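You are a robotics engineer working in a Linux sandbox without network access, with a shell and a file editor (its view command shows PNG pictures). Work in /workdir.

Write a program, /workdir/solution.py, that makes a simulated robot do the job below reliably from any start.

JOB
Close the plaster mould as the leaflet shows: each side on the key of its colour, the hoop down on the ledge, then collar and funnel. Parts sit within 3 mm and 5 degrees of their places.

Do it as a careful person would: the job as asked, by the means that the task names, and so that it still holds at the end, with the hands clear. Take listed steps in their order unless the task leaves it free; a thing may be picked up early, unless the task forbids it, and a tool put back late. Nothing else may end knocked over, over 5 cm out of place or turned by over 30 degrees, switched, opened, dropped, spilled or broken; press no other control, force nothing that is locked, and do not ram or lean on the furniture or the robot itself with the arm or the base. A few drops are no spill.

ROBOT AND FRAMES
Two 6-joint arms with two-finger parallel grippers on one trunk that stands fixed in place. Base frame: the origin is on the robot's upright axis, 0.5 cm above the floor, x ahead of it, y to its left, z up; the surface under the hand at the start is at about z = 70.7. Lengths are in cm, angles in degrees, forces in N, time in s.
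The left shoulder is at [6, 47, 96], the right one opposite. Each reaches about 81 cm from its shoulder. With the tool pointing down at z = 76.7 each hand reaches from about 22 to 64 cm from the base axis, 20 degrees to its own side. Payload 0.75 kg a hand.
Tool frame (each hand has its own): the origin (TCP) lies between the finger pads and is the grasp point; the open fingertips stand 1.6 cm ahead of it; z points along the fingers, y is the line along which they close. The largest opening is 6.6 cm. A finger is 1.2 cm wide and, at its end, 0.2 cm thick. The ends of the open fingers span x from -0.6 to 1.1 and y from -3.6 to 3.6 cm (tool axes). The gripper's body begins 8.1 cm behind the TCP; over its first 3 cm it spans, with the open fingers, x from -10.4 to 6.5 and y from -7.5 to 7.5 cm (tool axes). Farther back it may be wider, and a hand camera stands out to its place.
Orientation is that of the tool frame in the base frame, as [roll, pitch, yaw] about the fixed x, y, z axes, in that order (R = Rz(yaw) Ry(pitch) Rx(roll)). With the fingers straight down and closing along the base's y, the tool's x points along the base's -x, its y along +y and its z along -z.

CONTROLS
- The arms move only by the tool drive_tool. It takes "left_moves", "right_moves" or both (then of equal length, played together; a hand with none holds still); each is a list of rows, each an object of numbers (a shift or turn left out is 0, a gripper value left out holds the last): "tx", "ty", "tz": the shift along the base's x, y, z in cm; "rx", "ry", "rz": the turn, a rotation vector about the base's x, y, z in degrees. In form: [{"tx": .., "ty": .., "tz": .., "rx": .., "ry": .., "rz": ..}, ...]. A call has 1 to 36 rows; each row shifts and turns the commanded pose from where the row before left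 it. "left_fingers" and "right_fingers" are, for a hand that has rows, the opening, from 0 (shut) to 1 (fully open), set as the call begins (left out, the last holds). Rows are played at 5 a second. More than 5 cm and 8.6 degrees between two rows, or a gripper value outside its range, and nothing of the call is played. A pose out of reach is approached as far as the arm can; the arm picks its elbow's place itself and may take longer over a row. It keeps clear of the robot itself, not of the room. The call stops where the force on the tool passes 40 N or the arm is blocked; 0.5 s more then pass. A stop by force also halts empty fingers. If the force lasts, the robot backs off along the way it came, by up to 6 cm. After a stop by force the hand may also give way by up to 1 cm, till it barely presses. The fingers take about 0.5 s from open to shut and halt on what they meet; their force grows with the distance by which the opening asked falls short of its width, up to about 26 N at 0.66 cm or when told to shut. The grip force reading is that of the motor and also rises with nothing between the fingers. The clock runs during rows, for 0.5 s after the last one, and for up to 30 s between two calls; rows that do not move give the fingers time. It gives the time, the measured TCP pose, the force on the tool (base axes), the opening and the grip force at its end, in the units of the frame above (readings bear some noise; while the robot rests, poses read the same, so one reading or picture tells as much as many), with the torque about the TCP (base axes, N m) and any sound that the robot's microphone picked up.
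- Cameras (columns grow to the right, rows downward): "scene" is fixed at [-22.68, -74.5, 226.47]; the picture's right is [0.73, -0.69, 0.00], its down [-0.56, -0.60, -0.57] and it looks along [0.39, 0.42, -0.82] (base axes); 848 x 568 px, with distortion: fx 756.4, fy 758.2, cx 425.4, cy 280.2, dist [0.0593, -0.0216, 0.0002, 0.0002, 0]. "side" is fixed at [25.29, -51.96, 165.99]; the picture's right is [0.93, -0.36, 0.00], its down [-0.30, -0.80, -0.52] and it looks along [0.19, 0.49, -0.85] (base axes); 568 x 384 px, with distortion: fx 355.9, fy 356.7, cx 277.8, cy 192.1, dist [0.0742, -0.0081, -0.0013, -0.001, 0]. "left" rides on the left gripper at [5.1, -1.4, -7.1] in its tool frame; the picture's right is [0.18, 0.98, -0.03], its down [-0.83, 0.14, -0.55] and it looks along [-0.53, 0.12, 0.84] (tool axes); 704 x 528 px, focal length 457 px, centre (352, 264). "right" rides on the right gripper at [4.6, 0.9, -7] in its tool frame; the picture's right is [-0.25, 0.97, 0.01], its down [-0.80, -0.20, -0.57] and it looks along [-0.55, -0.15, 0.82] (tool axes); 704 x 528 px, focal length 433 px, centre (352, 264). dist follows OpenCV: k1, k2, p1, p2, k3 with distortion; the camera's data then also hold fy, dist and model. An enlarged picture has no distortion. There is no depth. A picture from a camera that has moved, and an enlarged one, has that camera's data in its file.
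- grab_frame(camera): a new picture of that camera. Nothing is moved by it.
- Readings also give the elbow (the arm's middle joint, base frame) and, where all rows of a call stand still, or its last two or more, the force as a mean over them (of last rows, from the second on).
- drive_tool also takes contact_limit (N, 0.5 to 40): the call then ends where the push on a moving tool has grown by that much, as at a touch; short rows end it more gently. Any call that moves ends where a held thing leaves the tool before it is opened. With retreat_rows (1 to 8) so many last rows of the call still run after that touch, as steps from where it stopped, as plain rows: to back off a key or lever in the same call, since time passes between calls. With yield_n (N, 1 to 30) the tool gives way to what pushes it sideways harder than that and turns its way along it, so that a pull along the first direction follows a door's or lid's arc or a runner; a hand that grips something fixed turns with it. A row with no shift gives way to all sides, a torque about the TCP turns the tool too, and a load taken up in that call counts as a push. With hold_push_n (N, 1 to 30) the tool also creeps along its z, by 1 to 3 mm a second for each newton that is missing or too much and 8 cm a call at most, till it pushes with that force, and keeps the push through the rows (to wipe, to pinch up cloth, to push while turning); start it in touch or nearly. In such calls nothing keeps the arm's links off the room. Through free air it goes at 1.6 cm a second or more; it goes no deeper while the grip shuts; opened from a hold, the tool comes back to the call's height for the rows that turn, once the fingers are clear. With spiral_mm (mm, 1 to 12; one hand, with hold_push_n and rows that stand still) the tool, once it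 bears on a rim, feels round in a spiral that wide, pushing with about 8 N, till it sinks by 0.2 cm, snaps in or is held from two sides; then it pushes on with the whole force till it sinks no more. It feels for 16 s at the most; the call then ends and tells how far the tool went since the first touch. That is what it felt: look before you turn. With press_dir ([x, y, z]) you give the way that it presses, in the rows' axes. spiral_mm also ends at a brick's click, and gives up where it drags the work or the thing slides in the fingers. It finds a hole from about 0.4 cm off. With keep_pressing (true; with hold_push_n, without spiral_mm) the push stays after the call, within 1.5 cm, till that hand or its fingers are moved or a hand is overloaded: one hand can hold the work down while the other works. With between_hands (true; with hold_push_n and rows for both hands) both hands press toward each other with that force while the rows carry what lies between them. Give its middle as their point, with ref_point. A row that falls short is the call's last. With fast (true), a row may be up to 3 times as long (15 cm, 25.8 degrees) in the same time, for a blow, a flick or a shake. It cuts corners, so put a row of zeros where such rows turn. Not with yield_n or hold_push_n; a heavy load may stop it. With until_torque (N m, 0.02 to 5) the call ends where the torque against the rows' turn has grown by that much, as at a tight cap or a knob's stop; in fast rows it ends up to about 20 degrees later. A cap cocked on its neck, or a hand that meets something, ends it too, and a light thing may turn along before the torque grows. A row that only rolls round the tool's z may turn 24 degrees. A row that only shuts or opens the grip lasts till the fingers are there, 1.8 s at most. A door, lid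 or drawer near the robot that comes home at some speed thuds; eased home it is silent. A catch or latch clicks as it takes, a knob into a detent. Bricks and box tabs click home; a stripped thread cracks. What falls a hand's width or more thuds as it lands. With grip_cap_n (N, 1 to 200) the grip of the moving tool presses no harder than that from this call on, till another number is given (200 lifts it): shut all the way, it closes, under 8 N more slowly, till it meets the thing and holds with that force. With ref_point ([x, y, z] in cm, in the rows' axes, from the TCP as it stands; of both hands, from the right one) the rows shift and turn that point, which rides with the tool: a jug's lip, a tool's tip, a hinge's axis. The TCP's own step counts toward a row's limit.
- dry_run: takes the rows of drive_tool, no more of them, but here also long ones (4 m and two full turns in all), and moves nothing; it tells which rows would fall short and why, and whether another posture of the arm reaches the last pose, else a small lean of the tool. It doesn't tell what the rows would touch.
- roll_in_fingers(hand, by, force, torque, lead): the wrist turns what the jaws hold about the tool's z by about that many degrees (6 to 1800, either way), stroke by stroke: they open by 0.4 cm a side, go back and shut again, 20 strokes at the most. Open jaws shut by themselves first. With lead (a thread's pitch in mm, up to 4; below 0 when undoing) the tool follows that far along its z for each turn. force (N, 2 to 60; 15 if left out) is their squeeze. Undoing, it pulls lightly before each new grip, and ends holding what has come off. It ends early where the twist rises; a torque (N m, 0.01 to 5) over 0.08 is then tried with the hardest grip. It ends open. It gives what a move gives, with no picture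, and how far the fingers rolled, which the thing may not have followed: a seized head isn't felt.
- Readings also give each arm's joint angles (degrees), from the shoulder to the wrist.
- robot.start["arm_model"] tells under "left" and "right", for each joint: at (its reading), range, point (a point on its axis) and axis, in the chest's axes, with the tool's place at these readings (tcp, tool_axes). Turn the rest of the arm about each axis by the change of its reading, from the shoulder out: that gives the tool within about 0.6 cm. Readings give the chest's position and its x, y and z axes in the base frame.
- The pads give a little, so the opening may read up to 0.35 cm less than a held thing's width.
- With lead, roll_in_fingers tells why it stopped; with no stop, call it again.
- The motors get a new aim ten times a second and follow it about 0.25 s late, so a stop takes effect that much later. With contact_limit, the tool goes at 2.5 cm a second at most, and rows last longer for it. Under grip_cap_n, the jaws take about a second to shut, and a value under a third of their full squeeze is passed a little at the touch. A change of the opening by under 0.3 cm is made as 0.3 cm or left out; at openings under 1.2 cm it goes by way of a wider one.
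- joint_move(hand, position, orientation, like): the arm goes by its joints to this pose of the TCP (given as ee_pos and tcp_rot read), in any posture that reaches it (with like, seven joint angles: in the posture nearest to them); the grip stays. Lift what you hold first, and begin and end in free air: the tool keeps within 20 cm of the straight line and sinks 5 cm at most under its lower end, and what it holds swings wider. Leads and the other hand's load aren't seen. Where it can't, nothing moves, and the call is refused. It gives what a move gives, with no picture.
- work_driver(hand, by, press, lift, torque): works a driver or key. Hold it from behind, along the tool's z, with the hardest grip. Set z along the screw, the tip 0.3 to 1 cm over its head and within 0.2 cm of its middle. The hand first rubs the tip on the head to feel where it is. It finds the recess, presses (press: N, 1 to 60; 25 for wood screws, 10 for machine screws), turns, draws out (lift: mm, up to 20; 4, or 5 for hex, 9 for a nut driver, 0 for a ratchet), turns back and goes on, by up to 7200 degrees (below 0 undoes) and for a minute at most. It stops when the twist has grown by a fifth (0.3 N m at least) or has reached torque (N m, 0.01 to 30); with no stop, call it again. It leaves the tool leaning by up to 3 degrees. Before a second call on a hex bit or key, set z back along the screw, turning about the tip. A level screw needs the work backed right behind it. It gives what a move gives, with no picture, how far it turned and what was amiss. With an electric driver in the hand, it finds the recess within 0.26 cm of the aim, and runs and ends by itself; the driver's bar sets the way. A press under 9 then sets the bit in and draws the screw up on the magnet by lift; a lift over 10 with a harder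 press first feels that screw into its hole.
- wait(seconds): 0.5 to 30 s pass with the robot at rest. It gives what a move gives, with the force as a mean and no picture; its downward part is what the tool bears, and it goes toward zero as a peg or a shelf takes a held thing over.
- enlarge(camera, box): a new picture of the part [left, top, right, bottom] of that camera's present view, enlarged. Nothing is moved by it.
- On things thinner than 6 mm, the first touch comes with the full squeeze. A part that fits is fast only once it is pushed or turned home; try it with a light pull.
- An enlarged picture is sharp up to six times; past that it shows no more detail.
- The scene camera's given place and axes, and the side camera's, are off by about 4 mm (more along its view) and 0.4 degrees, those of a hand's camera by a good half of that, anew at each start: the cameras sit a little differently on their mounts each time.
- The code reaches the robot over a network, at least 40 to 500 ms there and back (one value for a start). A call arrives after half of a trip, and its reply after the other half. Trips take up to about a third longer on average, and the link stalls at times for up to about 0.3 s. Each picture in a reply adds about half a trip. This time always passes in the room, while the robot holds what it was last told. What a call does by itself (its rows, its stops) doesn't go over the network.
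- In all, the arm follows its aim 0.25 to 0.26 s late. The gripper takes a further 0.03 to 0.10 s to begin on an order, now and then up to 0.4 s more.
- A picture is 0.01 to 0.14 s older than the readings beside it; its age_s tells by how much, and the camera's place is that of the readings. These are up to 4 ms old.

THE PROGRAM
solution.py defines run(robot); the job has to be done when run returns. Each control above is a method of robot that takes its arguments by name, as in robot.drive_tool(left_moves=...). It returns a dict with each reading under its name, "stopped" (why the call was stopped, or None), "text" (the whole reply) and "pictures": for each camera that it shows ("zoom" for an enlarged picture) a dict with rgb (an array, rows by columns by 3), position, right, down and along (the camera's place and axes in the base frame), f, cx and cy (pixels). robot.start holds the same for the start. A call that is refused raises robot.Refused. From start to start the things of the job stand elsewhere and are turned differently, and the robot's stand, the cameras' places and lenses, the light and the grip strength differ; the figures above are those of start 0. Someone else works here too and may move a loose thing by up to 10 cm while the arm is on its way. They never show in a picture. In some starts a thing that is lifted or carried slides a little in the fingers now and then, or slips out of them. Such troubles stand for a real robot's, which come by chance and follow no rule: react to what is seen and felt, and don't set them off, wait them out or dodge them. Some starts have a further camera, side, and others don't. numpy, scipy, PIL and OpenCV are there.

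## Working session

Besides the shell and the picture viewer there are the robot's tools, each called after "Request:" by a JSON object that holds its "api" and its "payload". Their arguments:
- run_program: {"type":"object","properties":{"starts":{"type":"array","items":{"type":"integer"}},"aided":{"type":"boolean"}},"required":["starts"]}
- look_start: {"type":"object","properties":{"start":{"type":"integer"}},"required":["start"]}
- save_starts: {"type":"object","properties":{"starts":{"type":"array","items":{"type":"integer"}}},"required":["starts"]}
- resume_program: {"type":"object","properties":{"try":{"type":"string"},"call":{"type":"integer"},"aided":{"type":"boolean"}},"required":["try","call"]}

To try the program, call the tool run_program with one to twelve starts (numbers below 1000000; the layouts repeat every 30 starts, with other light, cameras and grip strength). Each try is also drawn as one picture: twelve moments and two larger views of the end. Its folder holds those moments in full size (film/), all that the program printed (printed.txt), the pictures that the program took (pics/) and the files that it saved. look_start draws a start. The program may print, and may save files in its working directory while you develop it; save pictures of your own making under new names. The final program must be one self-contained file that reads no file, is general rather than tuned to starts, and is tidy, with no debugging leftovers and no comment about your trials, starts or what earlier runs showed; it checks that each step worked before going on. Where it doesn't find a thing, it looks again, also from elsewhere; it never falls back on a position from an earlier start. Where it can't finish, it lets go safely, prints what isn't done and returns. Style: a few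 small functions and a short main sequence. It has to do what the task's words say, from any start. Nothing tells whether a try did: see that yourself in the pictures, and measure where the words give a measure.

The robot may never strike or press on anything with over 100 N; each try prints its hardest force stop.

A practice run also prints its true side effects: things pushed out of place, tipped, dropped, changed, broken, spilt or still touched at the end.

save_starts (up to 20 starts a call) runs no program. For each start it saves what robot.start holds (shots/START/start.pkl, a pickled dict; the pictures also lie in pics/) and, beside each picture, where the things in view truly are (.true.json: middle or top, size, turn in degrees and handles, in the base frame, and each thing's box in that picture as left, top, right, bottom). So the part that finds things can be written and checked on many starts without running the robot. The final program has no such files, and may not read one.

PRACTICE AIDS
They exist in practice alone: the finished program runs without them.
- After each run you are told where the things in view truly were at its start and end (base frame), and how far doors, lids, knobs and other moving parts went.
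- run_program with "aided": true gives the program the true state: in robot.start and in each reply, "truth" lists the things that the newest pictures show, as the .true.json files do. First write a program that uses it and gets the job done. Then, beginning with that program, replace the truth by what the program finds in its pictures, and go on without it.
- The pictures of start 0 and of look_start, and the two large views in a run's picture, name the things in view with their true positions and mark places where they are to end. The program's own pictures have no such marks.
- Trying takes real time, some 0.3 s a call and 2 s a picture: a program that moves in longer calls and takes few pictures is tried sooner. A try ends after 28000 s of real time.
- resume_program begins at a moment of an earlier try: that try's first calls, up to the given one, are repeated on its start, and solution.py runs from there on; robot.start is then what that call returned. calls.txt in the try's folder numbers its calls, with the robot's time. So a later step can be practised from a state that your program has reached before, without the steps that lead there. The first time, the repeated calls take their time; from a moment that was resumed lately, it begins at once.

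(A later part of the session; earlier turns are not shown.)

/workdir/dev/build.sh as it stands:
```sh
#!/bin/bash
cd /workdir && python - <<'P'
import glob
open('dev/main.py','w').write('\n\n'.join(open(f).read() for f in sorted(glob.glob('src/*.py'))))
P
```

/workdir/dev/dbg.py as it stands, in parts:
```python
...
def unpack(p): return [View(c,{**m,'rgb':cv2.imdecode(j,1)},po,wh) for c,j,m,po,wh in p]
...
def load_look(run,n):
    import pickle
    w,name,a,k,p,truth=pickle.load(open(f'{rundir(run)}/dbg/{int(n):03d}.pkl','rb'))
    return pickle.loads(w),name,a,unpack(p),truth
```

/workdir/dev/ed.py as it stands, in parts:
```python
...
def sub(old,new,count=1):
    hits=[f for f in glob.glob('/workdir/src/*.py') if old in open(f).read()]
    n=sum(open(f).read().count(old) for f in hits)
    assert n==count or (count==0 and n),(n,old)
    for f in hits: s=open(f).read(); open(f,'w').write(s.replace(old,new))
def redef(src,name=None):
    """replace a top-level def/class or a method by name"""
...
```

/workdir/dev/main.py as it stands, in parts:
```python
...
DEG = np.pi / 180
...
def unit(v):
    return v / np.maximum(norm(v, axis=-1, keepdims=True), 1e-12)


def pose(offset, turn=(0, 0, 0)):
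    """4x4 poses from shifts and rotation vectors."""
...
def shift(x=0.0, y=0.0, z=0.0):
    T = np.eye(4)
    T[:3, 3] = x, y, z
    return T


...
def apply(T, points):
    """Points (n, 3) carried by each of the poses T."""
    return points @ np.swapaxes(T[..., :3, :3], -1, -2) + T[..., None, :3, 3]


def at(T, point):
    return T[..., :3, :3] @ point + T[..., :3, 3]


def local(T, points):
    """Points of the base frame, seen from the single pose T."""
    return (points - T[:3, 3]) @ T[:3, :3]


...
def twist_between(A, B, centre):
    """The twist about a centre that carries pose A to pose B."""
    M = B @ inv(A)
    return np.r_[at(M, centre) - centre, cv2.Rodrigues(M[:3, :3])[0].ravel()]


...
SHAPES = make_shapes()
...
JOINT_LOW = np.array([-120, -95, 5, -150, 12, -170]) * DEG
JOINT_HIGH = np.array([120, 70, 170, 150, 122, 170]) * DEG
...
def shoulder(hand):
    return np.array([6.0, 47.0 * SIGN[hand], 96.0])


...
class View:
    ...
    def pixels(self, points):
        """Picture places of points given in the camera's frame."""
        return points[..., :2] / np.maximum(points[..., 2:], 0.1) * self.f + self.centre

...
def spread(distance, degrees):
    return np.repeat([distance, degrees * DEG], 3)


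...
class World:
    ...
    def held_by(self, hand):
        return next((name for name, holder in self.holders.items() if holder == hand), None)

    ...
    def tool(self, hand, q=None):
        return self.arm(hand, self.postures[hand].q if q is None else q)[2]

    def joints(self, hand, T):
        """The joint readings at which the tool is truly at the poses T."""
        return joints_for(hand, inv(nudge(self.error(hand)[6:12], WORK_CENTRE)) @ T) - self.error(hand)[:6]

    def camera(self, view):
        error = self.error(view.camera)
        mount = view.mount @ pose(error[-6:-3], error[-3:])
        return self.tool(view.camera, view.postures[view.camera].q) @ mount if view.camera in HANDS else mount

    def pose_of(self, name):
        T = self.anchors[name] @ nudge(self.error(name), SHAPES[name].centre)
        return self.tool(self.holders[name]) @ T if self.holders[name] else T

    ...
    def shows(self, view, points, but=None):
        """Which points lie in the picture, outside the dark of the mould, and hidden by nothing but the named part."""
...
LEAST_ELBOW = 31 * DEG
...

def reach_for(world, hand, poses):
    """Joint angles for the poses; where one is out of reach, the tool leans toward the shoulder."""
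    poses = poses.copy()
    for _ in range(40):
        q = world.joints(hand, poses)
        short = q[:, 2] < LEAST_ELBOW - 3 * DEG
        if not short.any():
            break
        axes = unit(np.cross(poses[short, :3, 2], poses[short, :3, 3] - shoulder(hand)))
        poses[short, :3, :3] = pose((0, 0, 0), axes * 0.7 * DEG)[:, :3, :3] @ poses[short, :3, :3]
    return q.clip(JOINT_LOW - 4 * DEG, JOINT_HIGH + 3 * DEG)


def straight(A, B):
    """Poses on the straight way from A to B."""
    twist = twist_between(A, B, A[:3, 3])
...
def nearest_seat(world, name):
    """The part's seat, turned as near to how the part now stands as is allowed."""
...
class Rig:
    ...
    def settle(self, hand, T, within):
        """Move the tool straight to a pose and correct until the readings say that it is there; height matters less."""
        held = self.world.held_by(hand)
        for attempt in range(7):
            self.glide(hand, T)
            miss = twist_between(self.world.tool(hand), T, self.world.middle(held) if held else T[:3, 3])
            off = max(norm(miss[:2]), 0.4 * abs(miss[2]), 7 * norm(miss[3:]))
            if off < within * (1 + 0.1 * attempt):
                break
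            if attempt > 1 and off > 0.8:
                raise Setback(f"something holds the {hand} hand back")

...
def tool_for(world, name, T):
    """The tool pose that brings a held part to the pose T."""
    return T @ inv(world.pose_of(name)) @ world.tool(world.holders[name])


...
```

```bash
cd /workdir; cat src/a_geometry.py
```

```text
"""Close the plaster mould: four sides on their keys, then hoop, collar and funnel.

Models of the parts are fitted to the pictures by one Kalman filter, which also learns how the
cameras and arms are off. Each part is then carried to its seat by a planned chain of grips,
steered in by sight and checked. Lengths are in cm and angles in radians.
"""
import itertools
from collections import namedtuple
from functools import lru_cache

import cv2
import numpy as np
from numpy.linalg import inv, norm
from scipy.spatial import ConvexHull
from scipy.spatial.transform import Rotation

DEG = np.pi / 180
X, Y, Z = range(3)
HANDS = ("left", "right")
OTHER = {"left": "right", "right": "left"}
SIGN = {"left": 1, "right": -1}
SIDES = ("red", "blue", "green", "black")
ORDER = SIDES + ("hoop", "collar", "funnel")


class Setback(Exception):
    """A step did not work out."""


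# ---------------------------------------------------------------- poses

def unit(v):
    return v / np.maximum(norm(v, axis=-1, keepdims=True), 1e-12)


def pose(offset, turn=(0, 0, 0)):
    """4x4 poses from shifts and rotation vectors."""
    offset, turn = np.broadcast_arrays(np.array(offset, float), np.array(turn, float))
    T = np.tile(np.eye(4), offset.shape[:-1] + (1, 1))
    T[..., :3, :3] = Rotation.from_rotvec(turn.reshape(-1, 3).copy()).as_matrix().reshape(T[..., :3, :3].shape)
    T[..., :3, 3] = offset
    return T


def shift(x=0.0, y=0.0, z=0.0):
    T = np.eye(4)
    T[:3, 3] = x, y, z
    return T


def rot(axis, angle):
    i, j = (axis + 1) % 3, (axis + 2) % 3
    T = np.tile(np.eye(4), np.shape(angle) + (1, 1))
    T[..., i, i] = T[..., j, j] = np.cos(angle)
    T[..., j, i], T[..., i, j] = np.sin(angle), -np.sin(angle)
    return T


def apply(T, points):
    """Points (n, 3) carried by each of the poses T."""
    return points @ np.swapaxes(T[..., :3, :3], -1, -2) + T[..., None, :3, 3]


def at(T, point):
    return T[..., :3, :3] @ point + T[..., :3, 3]


def local(T, points):
    """Points of the base frame, seen from the single pose T."""
    return (points - T[:3, 3]) @ T[:3, :3]


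def nudge(twist, centre):
    """The motion that shifts by twist[:3] and turns by twist[3:] about a centre."""
    return pose(twist[..., :3] + centre, twist[..., 3:]) @ shift(*-centre)


def twist_between(A, B, centre):
    """The twist about a centre that carries pose A to pose B."""
    M = B @ inv(A)
    return np.r_[at(M, centre) - centre, cv2.Rodrigues(M[:3, :3])[0].ravel()]


def box(xs, ys, zs):
    return np.array(list(itertools.product(xs, ys, zs)), float)


def thin(items, count):
    """At most count of the items, evenly picked."""
    return items[np.linspace(0, len(items) - 1, min(count, len(items))).astype(int)]


# ---------------------------------------------------------------- shapes

class Hull:
    """A convex body."""

    def __init__(self, corners):
        self.corners = corners
        planes = np.unique(ConvexHull(corners).equations.round(5), axis=0)
        self.normals, self.offsets = planes[:, :3], planes[:, 3]

    def distance(self, points):
        return (points @ self.normals.T + self.offsets).max(-1)

    def hides(self, points, eye, margin):
        """Which points the body, grown by a margin, hides from the eye."""
        height = points @ self.normals.T + self.offsets - margin
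        rate = (eye - points) @ self.normals.T + 1e-9
        enter = np.where(rate < 0, -height / rate, 0).max(1)
        leave = np.where(rate > 0, -height / rate, 1).min(1)
        return enter < leave


COLOURS = ("plaster",) + SIDES + ("orange", "sky", "unknown")
BLOCK_FACES = ([3, 2, 1, 0], [4, 5, 6, 7], [0, 1, 5, 4], [1, 2, 6, 5], [2, 3, 7, 6], [3, 0, 4, 7])
FULL_TURN = np.arange(0, 360, 6.0)


def block(bearing, bottom, top):
    """Corners of a radial block; each end is (inner r, outer r, inner half-width, outer half-width, z)."""
    corners = [p for r0, r1, w0, w1, z in (bottom, top)
               for p in ((r0, -w0, z), (r1, -w1, z), (r1, w1, z), (r0, w0, z))]
    return apply(rot(Z, bearing * DEG), np.array(corners))


class Shape:
    """A part at scale 1: an (r, z) profile swept about z, with blocks on it."""

    def __init__(self, colour, profile, bearings=FULL_TURN, paint=None, blocks=()):
        self.colour = COLOURS.index(colour)
        self.half_angle = None if bearings is FULL_TURN else bearings[-1] * DEG
        self.blocks = [Hull(corners) for corners, _ in blocks]
        self.tabulate(np.array(profile))
        corners, faces, colours = self.mesh(profile, bearings, paint or {}, blocks)
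        normals = unit(np.array([np.cross(corners[f], np.roll(corners[f], -1, 0)).sum(0) for f in faces]))
        self.centre = (corners.min(0) + corners.max(0)) / 2
        self.radius = norm(corners - self.centre, axis=1).max()
        self.sample_edges(corners, faces, normals, colours)
        known = np.flatnonzero(colours != COLOURS.index("unknown"))
        self.spots = np.array([corners[faces[i]].mean(0) for i in known])
        self.spot_normals, self.spot_colours = normals[known], colours[known]
        self.marks = (self.spot_colours != self.colour) | (known >= len(faces) - 6 * len(blocks))
        self.skin = self.edges[np.unique((self.edges / 1.2).round(), axis=0, return_index=True)[1]]
        self.aspects = {}

    def mesh(self, profile, bearings, paint, blocks):
        n, m = len(bearings), len(profile)
        corners = [(r * np.cos(a), r * np.sin(a), z) for a in bearings * DEG for r, z in profile]
        faces, colours = [], []
        for i, k in itertools.product(range(n - bool(self.half_angle)), range(m)):
            ahead, above = (i + 1) % n, (k + 1) % m
            faces.append([i * m + k, ahead * m + k, ahead * m + above, i * m + above])
            colours.append(paint.get((i, k)))
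        if self.half_angle:
            faces += [list(range(m)), list(range(n * m - 1, (n - 1) * m - 1, -1))]
            colours += [None, None]
        for points, colour in blocks:
            faces += [[len(corners) + i for i in face] for face in BLOCK_FACES]
            colours += [colour] * 6
            corners += list(points)
        return np.array(corners), faces, np.array([COLOURS.index(c) if c else self.colour for c in colours])

    def sample_edges(self, corners, faces, normals, colours):
        owner = {ends: i for i, face in enumerate(faces) for ends in zip(face, face[1:] + face[:1])}
        samples = []
        for (a, b), face in owner.items():
            length = norm(corners[a] - corners[b])
            if a < b and length > 0.12 and "unknown" not in (COLOURS[colours[face]], COLOURS[colours[owner[b, a]]]):
                count = max(1, round(length / 0.4))
                samples += [(a, b, face, owner[b, a], (k + 0.5) / count) for k in range(count)]
        samples = np.array(samples)
        a, b, left, right = samples[:, :4].T.astype(int)
        self.edges = corners[a] + (corners[b] - corners[a]) * samples[:, 4:]
        self.tangents = unit(corners[b] - corners[a])
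        self.flanks = np.stack([normals[left], normals[right]])
        self.sharp = (self.flanks.prod(0).sum(1) < 0.91) | (colours[left] != colours[right])

    def tabulate(self, profile):
        """Signed distances to the profile, on a grid of 0.02 cm."""
        profile[profile[:, 0] < 0.02, 0] = -1
        inside = np.zeros((1000, 1000), np.uint8)
        cv2.fillPoly(inside, [np.round((profile + (0, 6)) * 50 * 16).astype(np.int32)], 1, shift=4)
        self.table = (cv2.distanceTransform(1 - inside, cv2.DIST_L2, 5)
                      - cv2.distanceTransform(inside, cv2.DIST_L2, 5)) / 50

    def distance(self, points):
        x, y, z = np.moveaxis(points, -1, 0)
        d = self.table[np.clip((z + 6) * 50 + 0.5, 0, 999).astype(int),
                       np.minimum(np.hypot(x, y) * 50 + 0.5, 999).astype(int)]
        if self.half_angle:
            d = np.maximum(d, np.abs(y) * np.cos(self.half_angle) - x * np.sin(self.half_angle))
        for hull in self.blocks:
            d = np.minimum(d, hull.distance(points))
        return d

    def hides(self, points, eye):
        """Which points the part hides from the eye."""
        rays = unit(eye - points)
        nearest = np.maximum(((self.centre - points) * rays).sum(1), 0)
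        near = norm(points + rays * nearest[:, None] - self.centre, axis=1) < self.radius
        steps = np.maximum(nearest[near, None] - self.radius, 0.1) + np.arange(0, 2 * self.radius, 0.25)
        near[near] = self.distance(points[near, None] + rays[near, None] * steps[..., None]).min(1) < -0.03
        return near

    def aspect(self, eye):
        """Indices of the edge samples and of the surface spots that show from the eye."""
        facing = ((eye - self.edges) * self.flanks).sum(2) > 0
        edges = np.flatnonzero((facing[0] != facing[1]) | (facing[0] & self.sharp))
        edges = edges[~self.hides(self.edges[edges] + 0.06 * unit(self.flanks[:, edges].sum(0)), eye)]
        spots = np.flatnonzero((unit(eye - self.spots) * self.spot_normals).sum(1) > 0.2)
        return edges, spots[~self.hides(self.spots[spots] + 0.06 * self.spot_normals[spots], eye)]

    def rough_aspect(self, eye):
        """The aspect from about that direction, remembered."""
        key = tuple((unit(eye - self.centre) * 6).round())
        if key not in self.aspects:
            self.aspects[key] = self.aspect(self.centre + 12 * np.array(key))
        return self.aspects[key]


SEAT_BEARING = {"red": 45, "blue": 135, "green": 225, "black": 315}
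STRIPE_BEARING = {"red": -22.5, "blue": -7.5, "green": 7.5, "black": 22.5}
FOOT_TOP, KEY_HEIGHT, SIDE_BASE, LEDGE, SIDE_HEIGHT = 2.346, 0.845, 2.44, 3.32, 8.048
COLLAR_SPIGOT, COLLAR_HEIGHT, FUNNEL_SPOUT, FUNNEL_HEIGHT = 0.624, 2.525, 1.33, 5.495


def side_shape(name=None):
    """A side with the stripe of that colour, or a plain one."""
    profile = [(2.846, 0), (4.3, 0), (6.054, 0), (6.054, 0.83), (6.054, LEDGE), (5.489, LEDGE), (5.489, 7.478),
               (5.3, SIDE_HEIGHT), (3.492, SIDE_HEIGHT), (3.474, 6.44), (3.439, 4.83), (3.347, 3.22), (3.125, 1.61)]
    if name is None:
        return Shape("plaster", profile, np.linspace(-44.49, 44.49, 16))
    middle = STRIPE_BEARING[name]
    before = round((middle + 45) / 6)
    bearings = np.r_[np.linspace(-44.49, middle - 6.57, before), middle, np.linspace(middle + 6.57, 44.49, 15 - before)]
    paint = {(i, k): name if k > 2 else "unknown" for i in (before - 1, before) for k in (1, 2, 3, 5, 7)}
    return Shape("plaster", profile, bearings, paint)


def make_shapes():
    keys = [(block(SEAT_BEARING[name] + STRIPE_BEARING[name], (4.647, 6.666, 0.539, 0.778, FOOT_TOP),
                   (4.866, 6.506, 0.386, 0.518, FOOT_TOP + KEY_HEIGHT)), name) for name in SIDES]
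    ears = [(block(bearing, (5.95, 8.292, 0.641, 0.641, 0.072), (5.95, 8.292, 0.641, 0.641, 1.573)), "orange")
            for bearing in (0, 180)]
    shapes = {name: side_shape(name) for name in SIDES}
    shapes["side"] = side_shape()
    shapes["foot"] = Shape("plaster", [(0.01, 0), (7, 0), (7, FOOT_TOP), (2.733, FOOT_TOP), (2.664, 2.981),
                                       (0.01, 2.981)], blocks=keys)
    shapes["hoop"] = Shape("orange", [(5.654, 0), (6.043, 0), (6.043, 1.673), (5.571, 1.673)], blocks=ears)
    shapes["collar"] = Shape("plaster", [(2.436, 0), (3.1, 0), (3.3, COLLAR_SPIGOT), (5.304, COLLAR_SPIGOT),
                                         (5.304, COLLAR_HEIGHT), (2.593, COLLAR_HEIGHT), (2.436, 2.268)])
    shapes["funnel"] = Shape("sky", [(2.06, 0), (2.268, 0), (2.268, FUNNEL_SPOUT), (3.13, FUNNEL_SPOUT), (4.543, 3.97),
                                     (4.543, FUNNEL_HEIGHT), (4.234, FUNNEL_HEIGHT), (4.234, 3.97), (2.82, 1.61),
                                     (2.06, 1.61)])
    return shapes


SHAPES = make_shapes()


# ---------------------------------------------------------------- the robot's body

UPPER_ARM, FOREARM, HAND_LENGTH, ELBOW_OFFSET = 30.59, 30.0, 19.98, 11.31 * DEG
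FULL_GAP = 6.6
JOINT_SENSE = {"left": np.array([-1, 1, 1, -1, 1, -1]), "right": np.ones(6)}
JOINT_LOW = np.array([-120, -95, 5, -150, 12, -170]) * DEG
JOINT_HIGH = np.array([120, 70, 170, 150, 122, 170]) * DEG
FINGER_SECTIONS = (  # z, x from, x to, y of the inner face, y of the back
    (1.6, -0.15, 0.87, 0.0, 0.2), (0.0, -0.8, 1.1, 0.1, 0.85), (-2.5, -1.75, 1.95, 0.35, 1.9),
    (-5.0, -2.7, 2.8, 0.6, 2.6), (-7.3, -2.7, 2.0, 0.7, 2.65))
FINGER = np.array([p for z, x0, x1, inner, back in FINGER_SECTIONS
                   for p in ((x0, inner, z), (x1, inner, z), (0.8 * x1, back, z), (0.8 * x0, back, z))])
FINGERS = {side: Hull(FINGER * (1, side, 1)) for side in (1, -1)}
PALM = [Hull(box((-3.7, 1.9), (-7.5, 7.5), (-10, -7.3))), Hull(box((-2.7, 2.7), (-2.7, 2.7), (-22, -10))),
        Hull(box((-11.3, -2.7), (-2.6, 2.6), (-15, -9.5)))]
HAND_CAMERA = Hull(box((4.3, 6.5), (-2.2, 2.2), (-8.8, -6.8)))
UPPER_ARM_HULL = Hull(np.r_[box((-3, 3), (-4, 4), (0, 33)), box((9,), (-4, 4), (27, 33))])
FOREARM_HULL = Hull(box((-2.7, 2.7), (-3.2, 3.2), (-3, 32)))


def shoulder(hand):
    return np.array([6.0, 47.0 * SIGN[hand], 96.0])


def links(hand, q):
    """Poses of the upper arm, the forearm and the tool at the joint angles q."""
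    q = np.moveaxis(q, -1, 0)
    upper = shift(*shoulder(hand)) @ rot(Z, q[0]) @ rot(Y, q[1])
    fore = upper @ shift(6, 0, 30) @ rot(Y, q[2])
    return upper, fore, fore @ shift(z=FOREARM) @ rot(Z, q[3]) @ rot(Y, q[4]) @ rot(Z, q[5]) @ shift(z=HAND_LENGTH)


def joints_for(hand, T):
    """Joint angles that bring the tool to the poses T; out of reach, the elbow comes out straight."""
    wrist = T[..., :3, 3] - HAND_LENGTH * T[..., :3, 2] - shoulder(hand)
    reach = norm(wrist, axis=-1)
    bend = np.arccos(np.clip((reach ** 2 - UPPER_ARM ** 2 - FOREARM ** 2) / (2 * UPPER_ARM * FOREARM), -1, 1))
    waist = np.arctan2(wrist[..., 1], wrist[..., 0])
    lift = (np.arccos(wrist[..., 2] / reach) - ELBOW_OFFSET
            - np.arctan2(FOREARM * np.sin(bend), UPPER_ARM + FOREARM * np.cos(bend)))
    elbow = bend + ELBOW_OFFSET
    W = rot(Y, -lift - elbow) @ rot(Z, -waist) @ T
    return np.stack([waist, lift, elbow, np.arctan2(W[..., 1, 2], W[..., 0, 2]),
                     np.arccos(np.clip(W[..., 2, 2], -1, 1)), np.arctan2(W[..., 2, 1], -W[..., 2, 0])], -1)
```

```bash
cd /workdir; cat dev/dbg.py; ls runs/022_start216/dbg | head; ls runs/022_start216/pics | head -20; ls dev; ls shots | wc -l
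```

```text
import numpy as np, cv2
import main as M
from main import *
np.set_printoptions(suppress=True,precision=2,linewidth=200)
NAMES={**{n:n+'-striped mould side' for n in SIDES},'hoop':'mould hoop','collar':'mould collar','funnel':'slip funnel','foot':'mould foot'}
def overlay(world,view,hulls=False):
    im=np.clip(view.image*225,0,255).astype(np.uint8).copy(); C=world.camera(view)
    for n in world.anchors:
        e=world.outline(view,n)
        for u in view.pixels(local(C,apply(world.pose_of(n),SHAPES[n].edges[e]*world.scale))):
            cv2.circle(im,tuple(int(x) for x in np.round(u*16)),14,(255,0,255),-1,cv2.LINE_AA,4)
    if hulls:
        for h,p in view.postures.items():
            for hull,T in world.hulls(h,p)[:2 if h==view.camera else 99]:
                s=local(C,apply(T,hull.corners))
                if s[:,2].min()>.1: cv2.polylines(im,[cv2.convexHull(view.pixels(s).astype(np.int32))],True,(0,255,0),1)
    return im
def errors(world,truth,names=None):
    out=''
    if 'foot' not in world.anchors or 'mould foot' not in truth: return 'no foot'
    d0=world.middle('foot')-truth['mould foot']['centre']
    for n in names or NAMES:
        t=truth.get(NAMES[n])
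        if n not in world.anchors: out+=f' {n}:MISSING'; continue
        if t is None or 'size' not in t: out+=f' {n}:?'; continue
        T=world.pose_of(n); d=world.middle(n)-t['centre']-(0 if n=='foot' else d0)
        tilt=np.degrees(np.arccos(np.clip(T[2,2],-1,1)))-t['tilt']; yaw=(np.degrees(np.arctan2(T[1,0],T[0,0]))-t['yaw']+180)%360-180
        if n=='hoop': yaw=yaw%180-90
        if n in('collar','funnel') or t['tilt']>30: yaw=0
        out+=f' {n[:4]}:{norm(d):.2f}/{tilt:.0f}/{yaw:.0f}'
    return out
def trace(name,fmt):
    f=getattr(M,name)
    def g(*a,**k):
        r=f(*a,**k); s=fmt(a,r)
        if s: print(name,s)
        return r
    setattr(M,name,g)
def unpack(p): return [View(c,{**m,'rgb':cv2.imdecode(j,1)},po,wh) for c,j,m,po,wh in p]
def rundir(s):
    import glob
    return sorted(glob.glob(f'/workdir/runs/*{s}'))[-1]
def load_look(run,n):
    import pickle
    w,name,a,k,p,truth=pickle.load(open(f'{rundir(run)}/dbg/{int(n):03d}.pkl','rb'))
    return pickle.loads(w),name,a,unpack(p),truth
012_plan.pkl
012_survey.jpg
012_survey.pkl
018.pkl
018_red.jpg
022.pkl
022_red.jpg
028.pkl
028_plan.pkl
028_red.jpg
000_left.json
000_left.png
000_right.json
000_right.png
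000_scene.json
000_scene.png
000_side.json
000_side.png
003_zoom.json
003_zoom.png
004_zoom.json
004_zoom.png
006_zoom.json
006_zoom.png
007_zoom.json
007_zoom.png
011_zoom.json
011_zoom.png
012_zoom.json
012_zoom.png
__pycache__
brief.sh
build.sh
dbg.py
dims.json
ed.py
fitdims.py
geo.py
grip.py
handfit.py
handmodel.py
kin.py
main.py
mont.py
see.py
solution_wrap.py
state.pkl
t_body.py
t_cover.py
t_detect.py
t_lag.py
t_leaf.py
t_plan.py
t_profile.py
t_scores.py
t_survey.py
t_why.py
wrap.py
40
```

```bash
cd /workdir; cat dev/ed.py | head -30; grep -n "LEAFLET" src/*.py | head; sed -n '/^def find_leaflet/,/^def /p' src/c_world.py
```

```text
import glob
def sub(old,new,count=1):
    hits=[f for f in glob.glob('/workdir/src/*.py') if old in open(f).read()]
    n=sum(open(f).read().count(old) for f in hits)
    assert n==count or (count==0 and n),(n,old)
    for f in hits: s=open(f).read(); open(f,'w').write(s.replace(old,new))
def redef(src,name=None):
    """replace a top-level def/class or a method by name"""
    import re
    src=src.strip('\n'); head=re.search(r'^( *)(def|class) (\w+)',src,re.M) if name is None else None
    pat=re.compile(r'^(%s)(def|class) %s\b'%(head.group(1) if head else ' *',name or head.group(3)),re.M)
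    hits=[(f,m) for f in glob.glob('/workdir/src/*.py') for m in pat.finditer(open(f).read())]
    assert len(hits)==1,(len(hits),src[:60])
    f,m=hits[0]; s=open(f).read(); e=re.compile(r'\n\n+(?= {0,%d}\S)|\n*\Z'%len(m.group(1))).search(s,m.end())
    open(f,'w').write(s[:m.start()]+src+s[e.start():] if src else s[:m.start()]+s[e.end():])
src/c_world.py:10:LEAFLET = Hull(np.r_[box((-21.5, 21.5), (14.5, 34), (-1,)), box((-21.5, 21.5), (29.7, 31), (25.7,))])
src/c_world.py:88:        bodies = [] if self.leaflet is None else [(LEAFLET, self.leaflet, 0.5)]
src/d_plan.py:40:        room[far] = np.minimum(room[far], LEAFLET.distance(local(world.leaflet, points[far])) - 0.5)
def find_leaflet(world, views):
    """Find where the leaflet stands behind the board: white within its outline, and not just outside it."""
    x, z, _ = box((-22, -20.2, -12, -4, 4, 12, 20.2, 22), (-0.6, 0.9, 6, 12, 18, 25.3, 27.3), (0,)).T
    face, sign = np.c_[x, 15 + 0.577 * z, z - 1], np.where((np.abs(x) < 21) & (0 < z) & (z < 26), 1, -1)
    world.leaflet, T = None, world.board
    for reach, counts in (((36, 0, 0), (49, 1, 1)), ((2, 4, 9), (5, 9, 7)), ((0.7, 0.7, 2), (5, 5, 5))):
        steps = box(*(np.linspace(-r, r, n) for r, n in zip(reach, counts)))
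        poses = T @ nudge(np.c_[steps[:, :2], 0 * steps, steps[:, 2] * DEG], face.mean(0))
        points = apply(poses, face)
        white = sum(world.shows(view, points) * (view.colours[0][view.indices(local(world.camera(view), points))] - 0.5)
                    for view in views)
        T = poses[(white @ sign).argmax()]
    world.leaflet = T


def find_parts(world, views, any_way_up):
```

```bash
cd /workdir; export OMP_NUM_THREADS=1 OPENBLAS_NUM_THREADS=1; cat > dev/t_leaflets.py <<'E'
import sys,glob,pickle; sys.path.insert(0,'dev')
from dbg import *
ims=[]
for d in sorted(glob.glob('runs/022_*'))+sorted(glob.glob('runs/021_*'))[:4]:
    f=sorted(glob.glob(d+'/dbg/*_survey.pkl'))[0]; w,p,_=pickle.load(open(f,'rb')); vs=unpack(p)
    x,z=np.meshgrid(np.linspace(-21,21,640),np.linspace(26,0,440)); P=apply(w.leaflet,np.stack([x,15+.577*z,z-1],-1).reshape(-1,3))
    best=max(vs,key=lambda v:w.shows(v,P[::97]).mean()**4*v.f/norm(w.camera(v)[:3,3]-P.mean(0)))
    uv=best.pixels(local(w.camera(best),P)).reshape(440,640,2).astype(np.float32)
    im=np.clip(cv2.remap(best.image,uv[...,0],uv[...,1],cv2.INTER_CUBIC)*225,0,255).astype(np.uint8); ims.append(im[:330])
cv2.imwrite('v/a.jpg',np.vstack([np.hstack(ims[i:i+3]) for i in range(0,12,3)])[...,::-1],[1,90])
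E
python dev/t_leaflets.py
```

```text
(no output)
```

View /workdir/v/a.jpg

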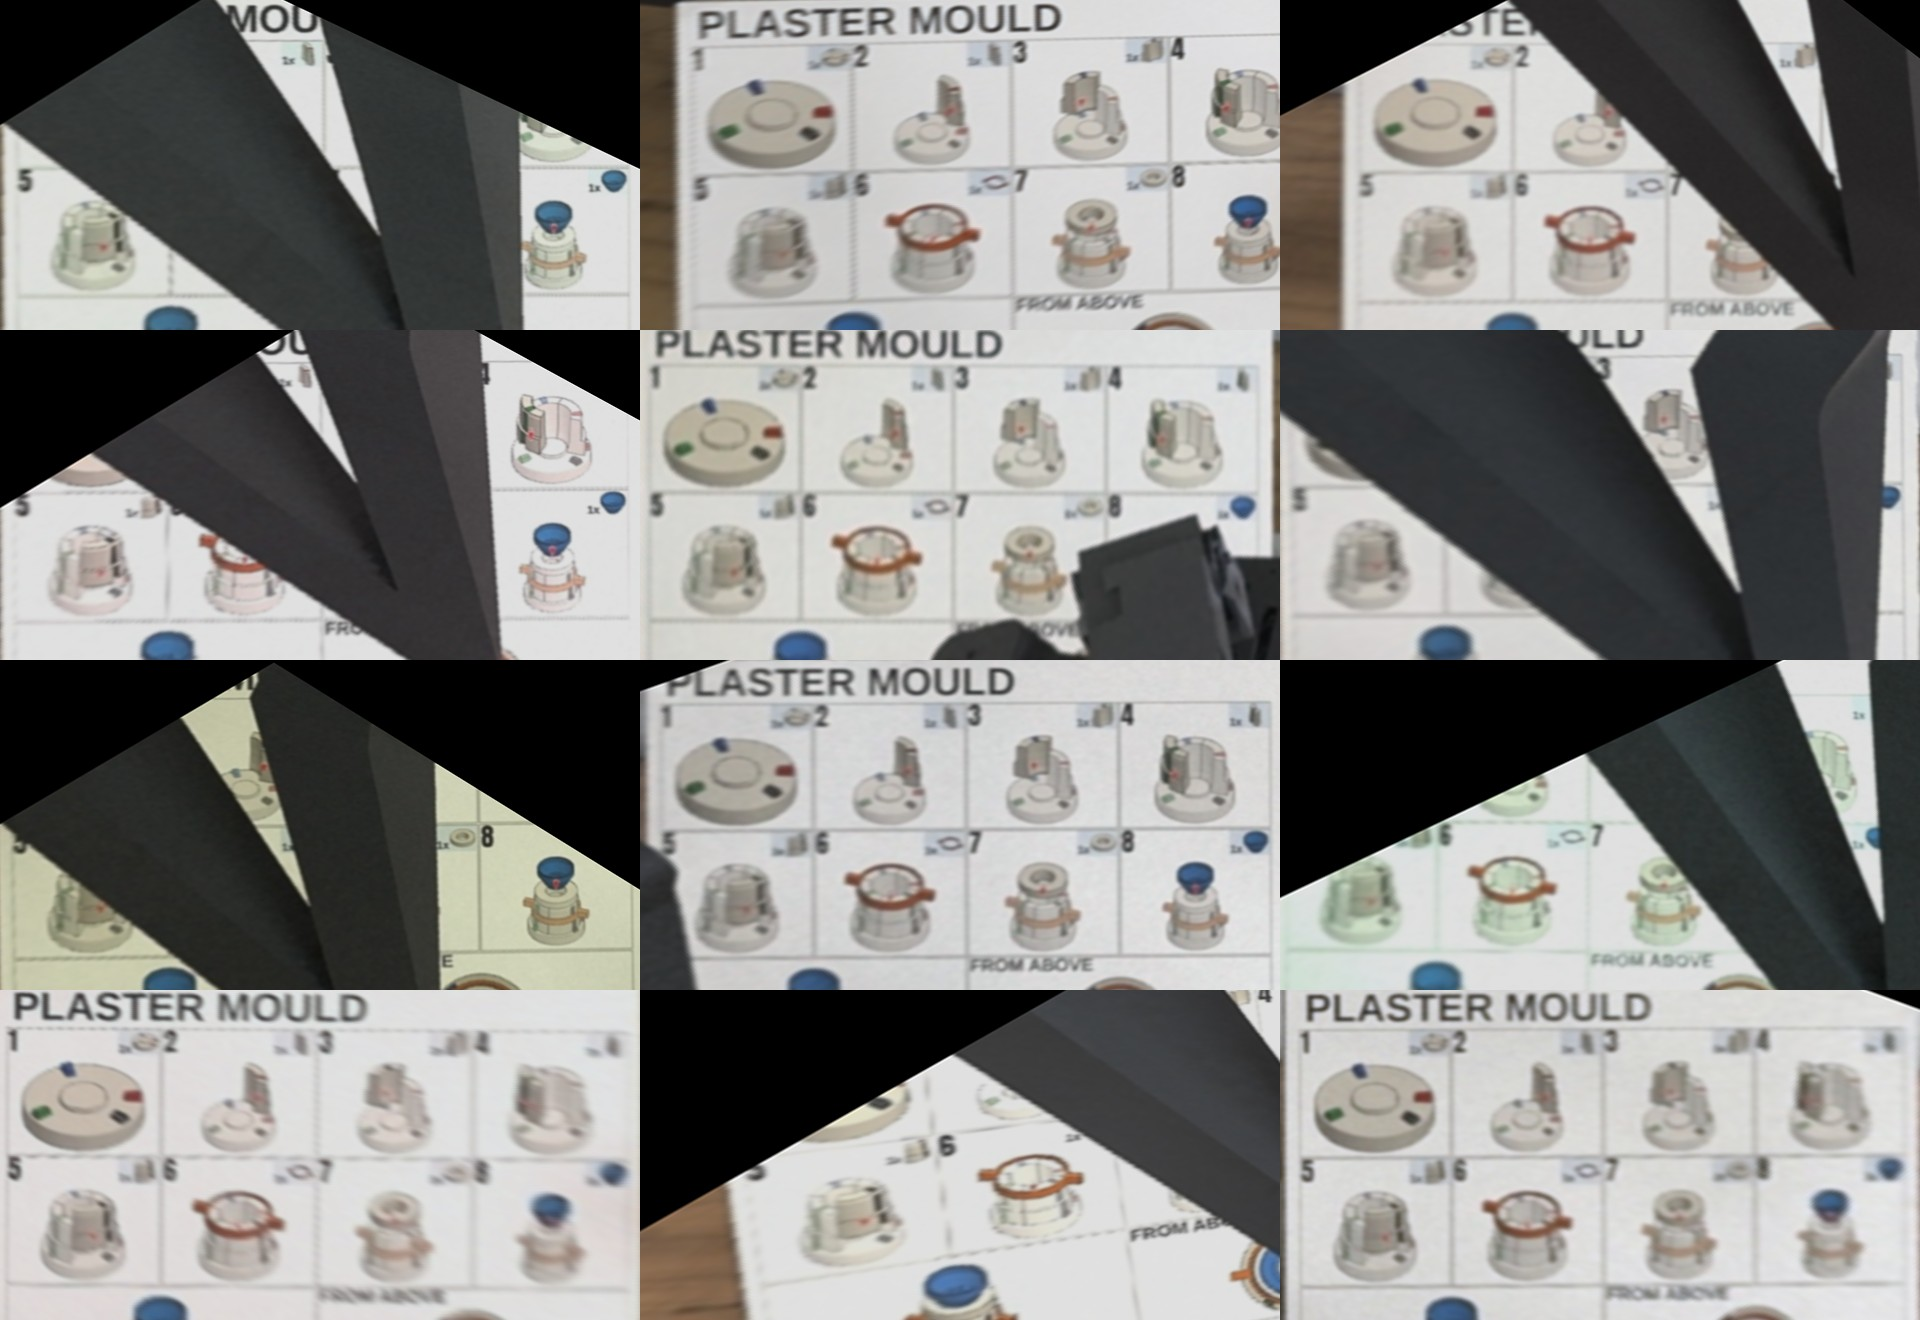

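```bash
cd /workdir; export OMP_NUM_THREADS=1 OPENBLAS_NUM_THREADS=1; cp dev/main.py dev/main_022.py; cat > /tmp/e.py <<'E'
import sys; sys.path.insert(0,'dev')
from ed import *
redef('''
def reach_for(world, hand, poses):
    """Joint angles for the poses; where one is too far, the tool leans toward the shoulder about its load's base."""
    held = world.held_by(hand)
    pivot = local(world.tool(hand), at(world.pose_of(held), SHAPES[held].centre * (1, 1, 0))) if held else np.zeros(3)
    poses = poses @ pose(pivot)
    for _ in range(60):
        q = world.joints(hand, poses @ pose(-pivot))
        short = q[:, 2] < LEAST_ELBOW - 3 * DEG
        if not short.any():
            break
        axes = unit(np.cross(poses[short, :3, 2], poses[short, :3, 3] - shoulder(hand)))
        poses[short, :3, :3] = pose((0, 0, 0), axes * 0.4 * DEG)[:, :3, :3] @ poses[short, :3, :3]
    return q.clip(JOINT_LOW - 4 * DEG, JOINT_HIGH + 3 * DEG)
''')
sub('''        held = self.world.held_by(hand)
        for attempt in range(7):
''','''        held = self.world.held_by(hand)
        T = self.world.tool(hand, reach_for(self.world, hand, T[None])[0])
        for attempt in range(7):
''')
E
python /tmp/e.py; dev/build.sh; python - <<'E'
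import sys,pickle; sys.path.insert(0,'dev')
from dbg import *
w,name,a,v,t=load_look('022_start216',261)
for z in (1.3,-.12):
    T=tool_for(w,'green',nearest_seat(w,'green')@shift(z=z)); print(w.joints('left',T)/DEG)
    q=reach_for(w,'left',T[None])[0]; print(q/DEG); P=w.tool('left',q)@inv(w.tool('left'))@w.pose_of('green')
    print(twist_between(np.eye(4),inv(nearest_seat(w,'green'))@P,SHAPES['green'].centre*(1,1,0))/spread(1,1))
    print(norm(w.joints('left',w.tool('left',q))-q))
E
sed -n 1,130p src/c_world.py
```

```text
[-43.73  71.73  11.79  12.7   86.91 -59.19]
[-43.67  62.92  29.62  12.96  76.55 -61.33]
[-0.   -0.    1.3  -0.04  1.55 -0.4 ]
0.0010625602899287819
[-43.73  69.47  19.05  12.85  82.06 -60.4 ]
[-43.68  64.51  29.11  13.05  75.9  -61.62]
[-0.   -0.   -0.12 -0.02  1.16 -0.3 ]
0.0010943436625336586
# ---------------------------------------------------------------- what is where

def spread(distance, degrees):
    return np.repeat([distance, degrees * DEG], 3)


WORK_CENTRE = np.array([52.0, 0.0, 72.2])
BOARD_THICKNESS = 1.03
BOARD = Hull(box((-38, 38), (-12.3, 12.3), (-5, 0)))
LEAFLET = Hull(np.r_[box((-21.5, 21.5), (14.5, 34), (-1,)), box((-21.5, 21.5), (29.7, 31), (25.7,))])
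JOINT_ERROR = np.array([1.0, 0.9, 1.5, 2.0, 2.5, 3.0]) * DEG
PRIOR = {"scene": spread(0.6, 0.4), "side": spread(0.6, 0.4), "scale": np.array([0.04]),
         **{hand: np.r_[JOINT_ERROR, spread(0.2, 0.3), spread(0.22, 0.3)] for hand in HANDS},
         **{name: spread(1, 10) for name in ("foot",) + ORDER}}


class World:
    """A Kalman filter over the poses and the scale of the parts and the errors of cameras and arms."""

    def __init__(self):
        ends = np.cumsum([len(s) for s in PRIOR.values()])
        self.slots = {key: np.arange(end - len(s), end) for (key, s), end in zip(PRIOR.items(), ends)}
        self.x = np.zeros(ends[-1])
        self.P = np.diag(np.concatenate(list(PRIOR.values())) ** 2)
        self.postures, self.anchors, self.holders, self.mishaps = {}, {}, {}, []
        self.board, self.leaflet = shift(*WORK_CENTRE) @ rot(Z, -90 * DEG), None

    @property
    def scale(self):
        return 1.03 + self.error("scale")[0]

    def error(self, key):
        return self.x[self.slots[key]]

    def loosen(self, key, amount):
        slots = self.slots[key][:len(amount)]
        self.P[slots, slots] += amount ** 2

    def put(self, name, T, amount, hand=None):
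        """Start afresh with a part at the pose T; with a hand, it rides along with that hand."""
        self.anchors[name], self.holders[name] = inv(self.tool(hand)) @ T if hand else T, hand
        slots = self.slots[name]
        self.x[slots] = self.P[slots] = self.P[:, slots] = 0
        self.loosen(name, amount)

    def forget(self, name):
        self.anchors.pop(name, None)
        self.holders.pop(name, None)

    def held_by(self, hand):
        return next((name for name, holder in self.holders.items() if holder == hand), None)

    def arm(self, hand, q):
        base = nudge(self.error(hand)[6:12], WORK_CENTRE)
        return [base @ T for T in links(hand, q + self.error(hand)[:6])]

    def tool(self, hand, q=None):
        return self.arm(hand, self.postures[hand].q if q is None else q)[2]

    def joints(self, hand, T):
        """The joint readings at which the tool is truly at the poses T."""
        return joints_for(hand, inv(nudge(self.error(hand)[6:12], WORK_CENTRE)) @ T) - self.error(hand)[:6]

    def camera(self, view):
        error = self.error(view.camera)
        mount = view.mount @ pose(error[-6:-3], error[-3:])
        return self.tool(view.camera, view.postures[view.camera].q) @ mount if view.camera in HANDS else mount

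    def pose_of(self, name):
        T = self.anchors[name] @ nudge(self.error(name), SHAPES[name].centre)
        return self.tool(self.holders[name]) @ T if self.holders[name] else T

    def middle(self, name, T=None):
        return at(self.pose_of(name) if T is None else T, SHAPES[name].centre * self.scale)

    def hulls(self, hand, posture):
        """The arm's convex pieces with their poses: two fingers, then the rest."""
        upper, fore, tool = self.arm(hand, posture.q)
        return ([(hull, tool @ shift(y=side * posture.gap / 2)) for side, hull in FINGERS.items()]
                + [(hull, tool) for hull in PALM + [HAND_CAMERA]] + [(FOREARM_HULL, fore), (UPPER_ARM_HULL, upper)])

    def shows(self, view, points, but=None):
        """Which points lie in the picture, outside the dark of the mould, and hidden by nothing but the named part."""
        C, flat = self.camera(view), points.reshape(-1, 3)
        eye, seen = C[:3, 3], local(C, flat)
        uv = view.pixels(seen)
        free = (seen[:, 2] > 2) & (uv > 3).all(1) & (uv < view.size - 4).all(1)
        bodies = [] if self.leaflet is None else [(LEAFLET, self.leaflet, 0.5)]
        if "foot" in self.anchors:
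            x, y, z = local(self.pose_of("foot"), flat).T / self.scale
            free &= (np.abs(np.hypot(x, y) - 3.25) > 0.45) | (z > FOOT_TOP + SIDE_HEIGHT - 0.5)
        for hand, posture in view.postures.items():
            pieces = self.hulls(hand, posture)
            bodies += [(*piece, 0.15) for piece in pieces[:2]]
            bodies += [(*piece, 0.7) for piece in pieces[2:] if hand != view.camera]
        for hull, T, margin in bodies:
            free[free] = ~hull.hides(local(T, flat[free]), local(T, eye), margin)
        for name in self.anchors.keys() - {but}:
            T = self.pose_of(name)
            free[free] = ~SHAPES[name].hides(local(T, flat[free]) / self.scale, local(T, eye) / self.scale)
        return free.reshape(points.shape[:-1])

    def jacobian(self, key, pose_now, centre):
        """The twist about a centre that a pose makes for each of the state's numbers under the key."""
        J, T = np.zeros((6, len(self.x))), pose_now()
        for i in self.slots[key]:
            self.x[i] += 1e-3
            J[:, i] = twist_between(T, pose_now(), centre) * 1e3
            self.x[i] -= 1e-3
        return J

    def outline(self, view, name):
        """Indices of the part's edge samples that show in the view."""
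        T, shape = self.pose_of(name), SHAPES[name]
        edges = shape.aspect(local(T, self.camera(view)[:3, 3]) / self.scale)[0]
        return edges[self.shows(view, apply(T, shape.edges[edges] * self.scale), name)]

    def measure(self, view, name, edges, J, reach):
        """For edge samples: their gradients in the state, their offsets in the picture (cm), weights."""
        T, C, shape = self.pose_of(name), self.camera(view), SHAPES[name]
        points = apply(T, shape.edges[edges] * self.scale)
        seen = local(C, points)
        across = np.cross(seen, shape.tangents[edges] @ T[:3, :3].T @ C[:3, :3])
        across /= norm(across[:, :2], axis=1, keepdims=True) + 1e-9
        gradient = across @ C[:3, :3].T
        H = np.c_[gradient, np.cross(points - WORK_CENTRE, gradient)] @ J
        H[:, self.slots["scale"][0]] = (gradient * (points - T[:3, 3])).sum(1) / self.scale
        pixel = seen[:, 2] / view.f
        doubt = min(np.sqrt(((H @ self.P) * H).sum(1).mean()) + 0.02, reach)
        offsets, clarity = view.find_edges(view.pixels(seen), across[:, :2], doubt / pixel.mean(), shape.colour)
```

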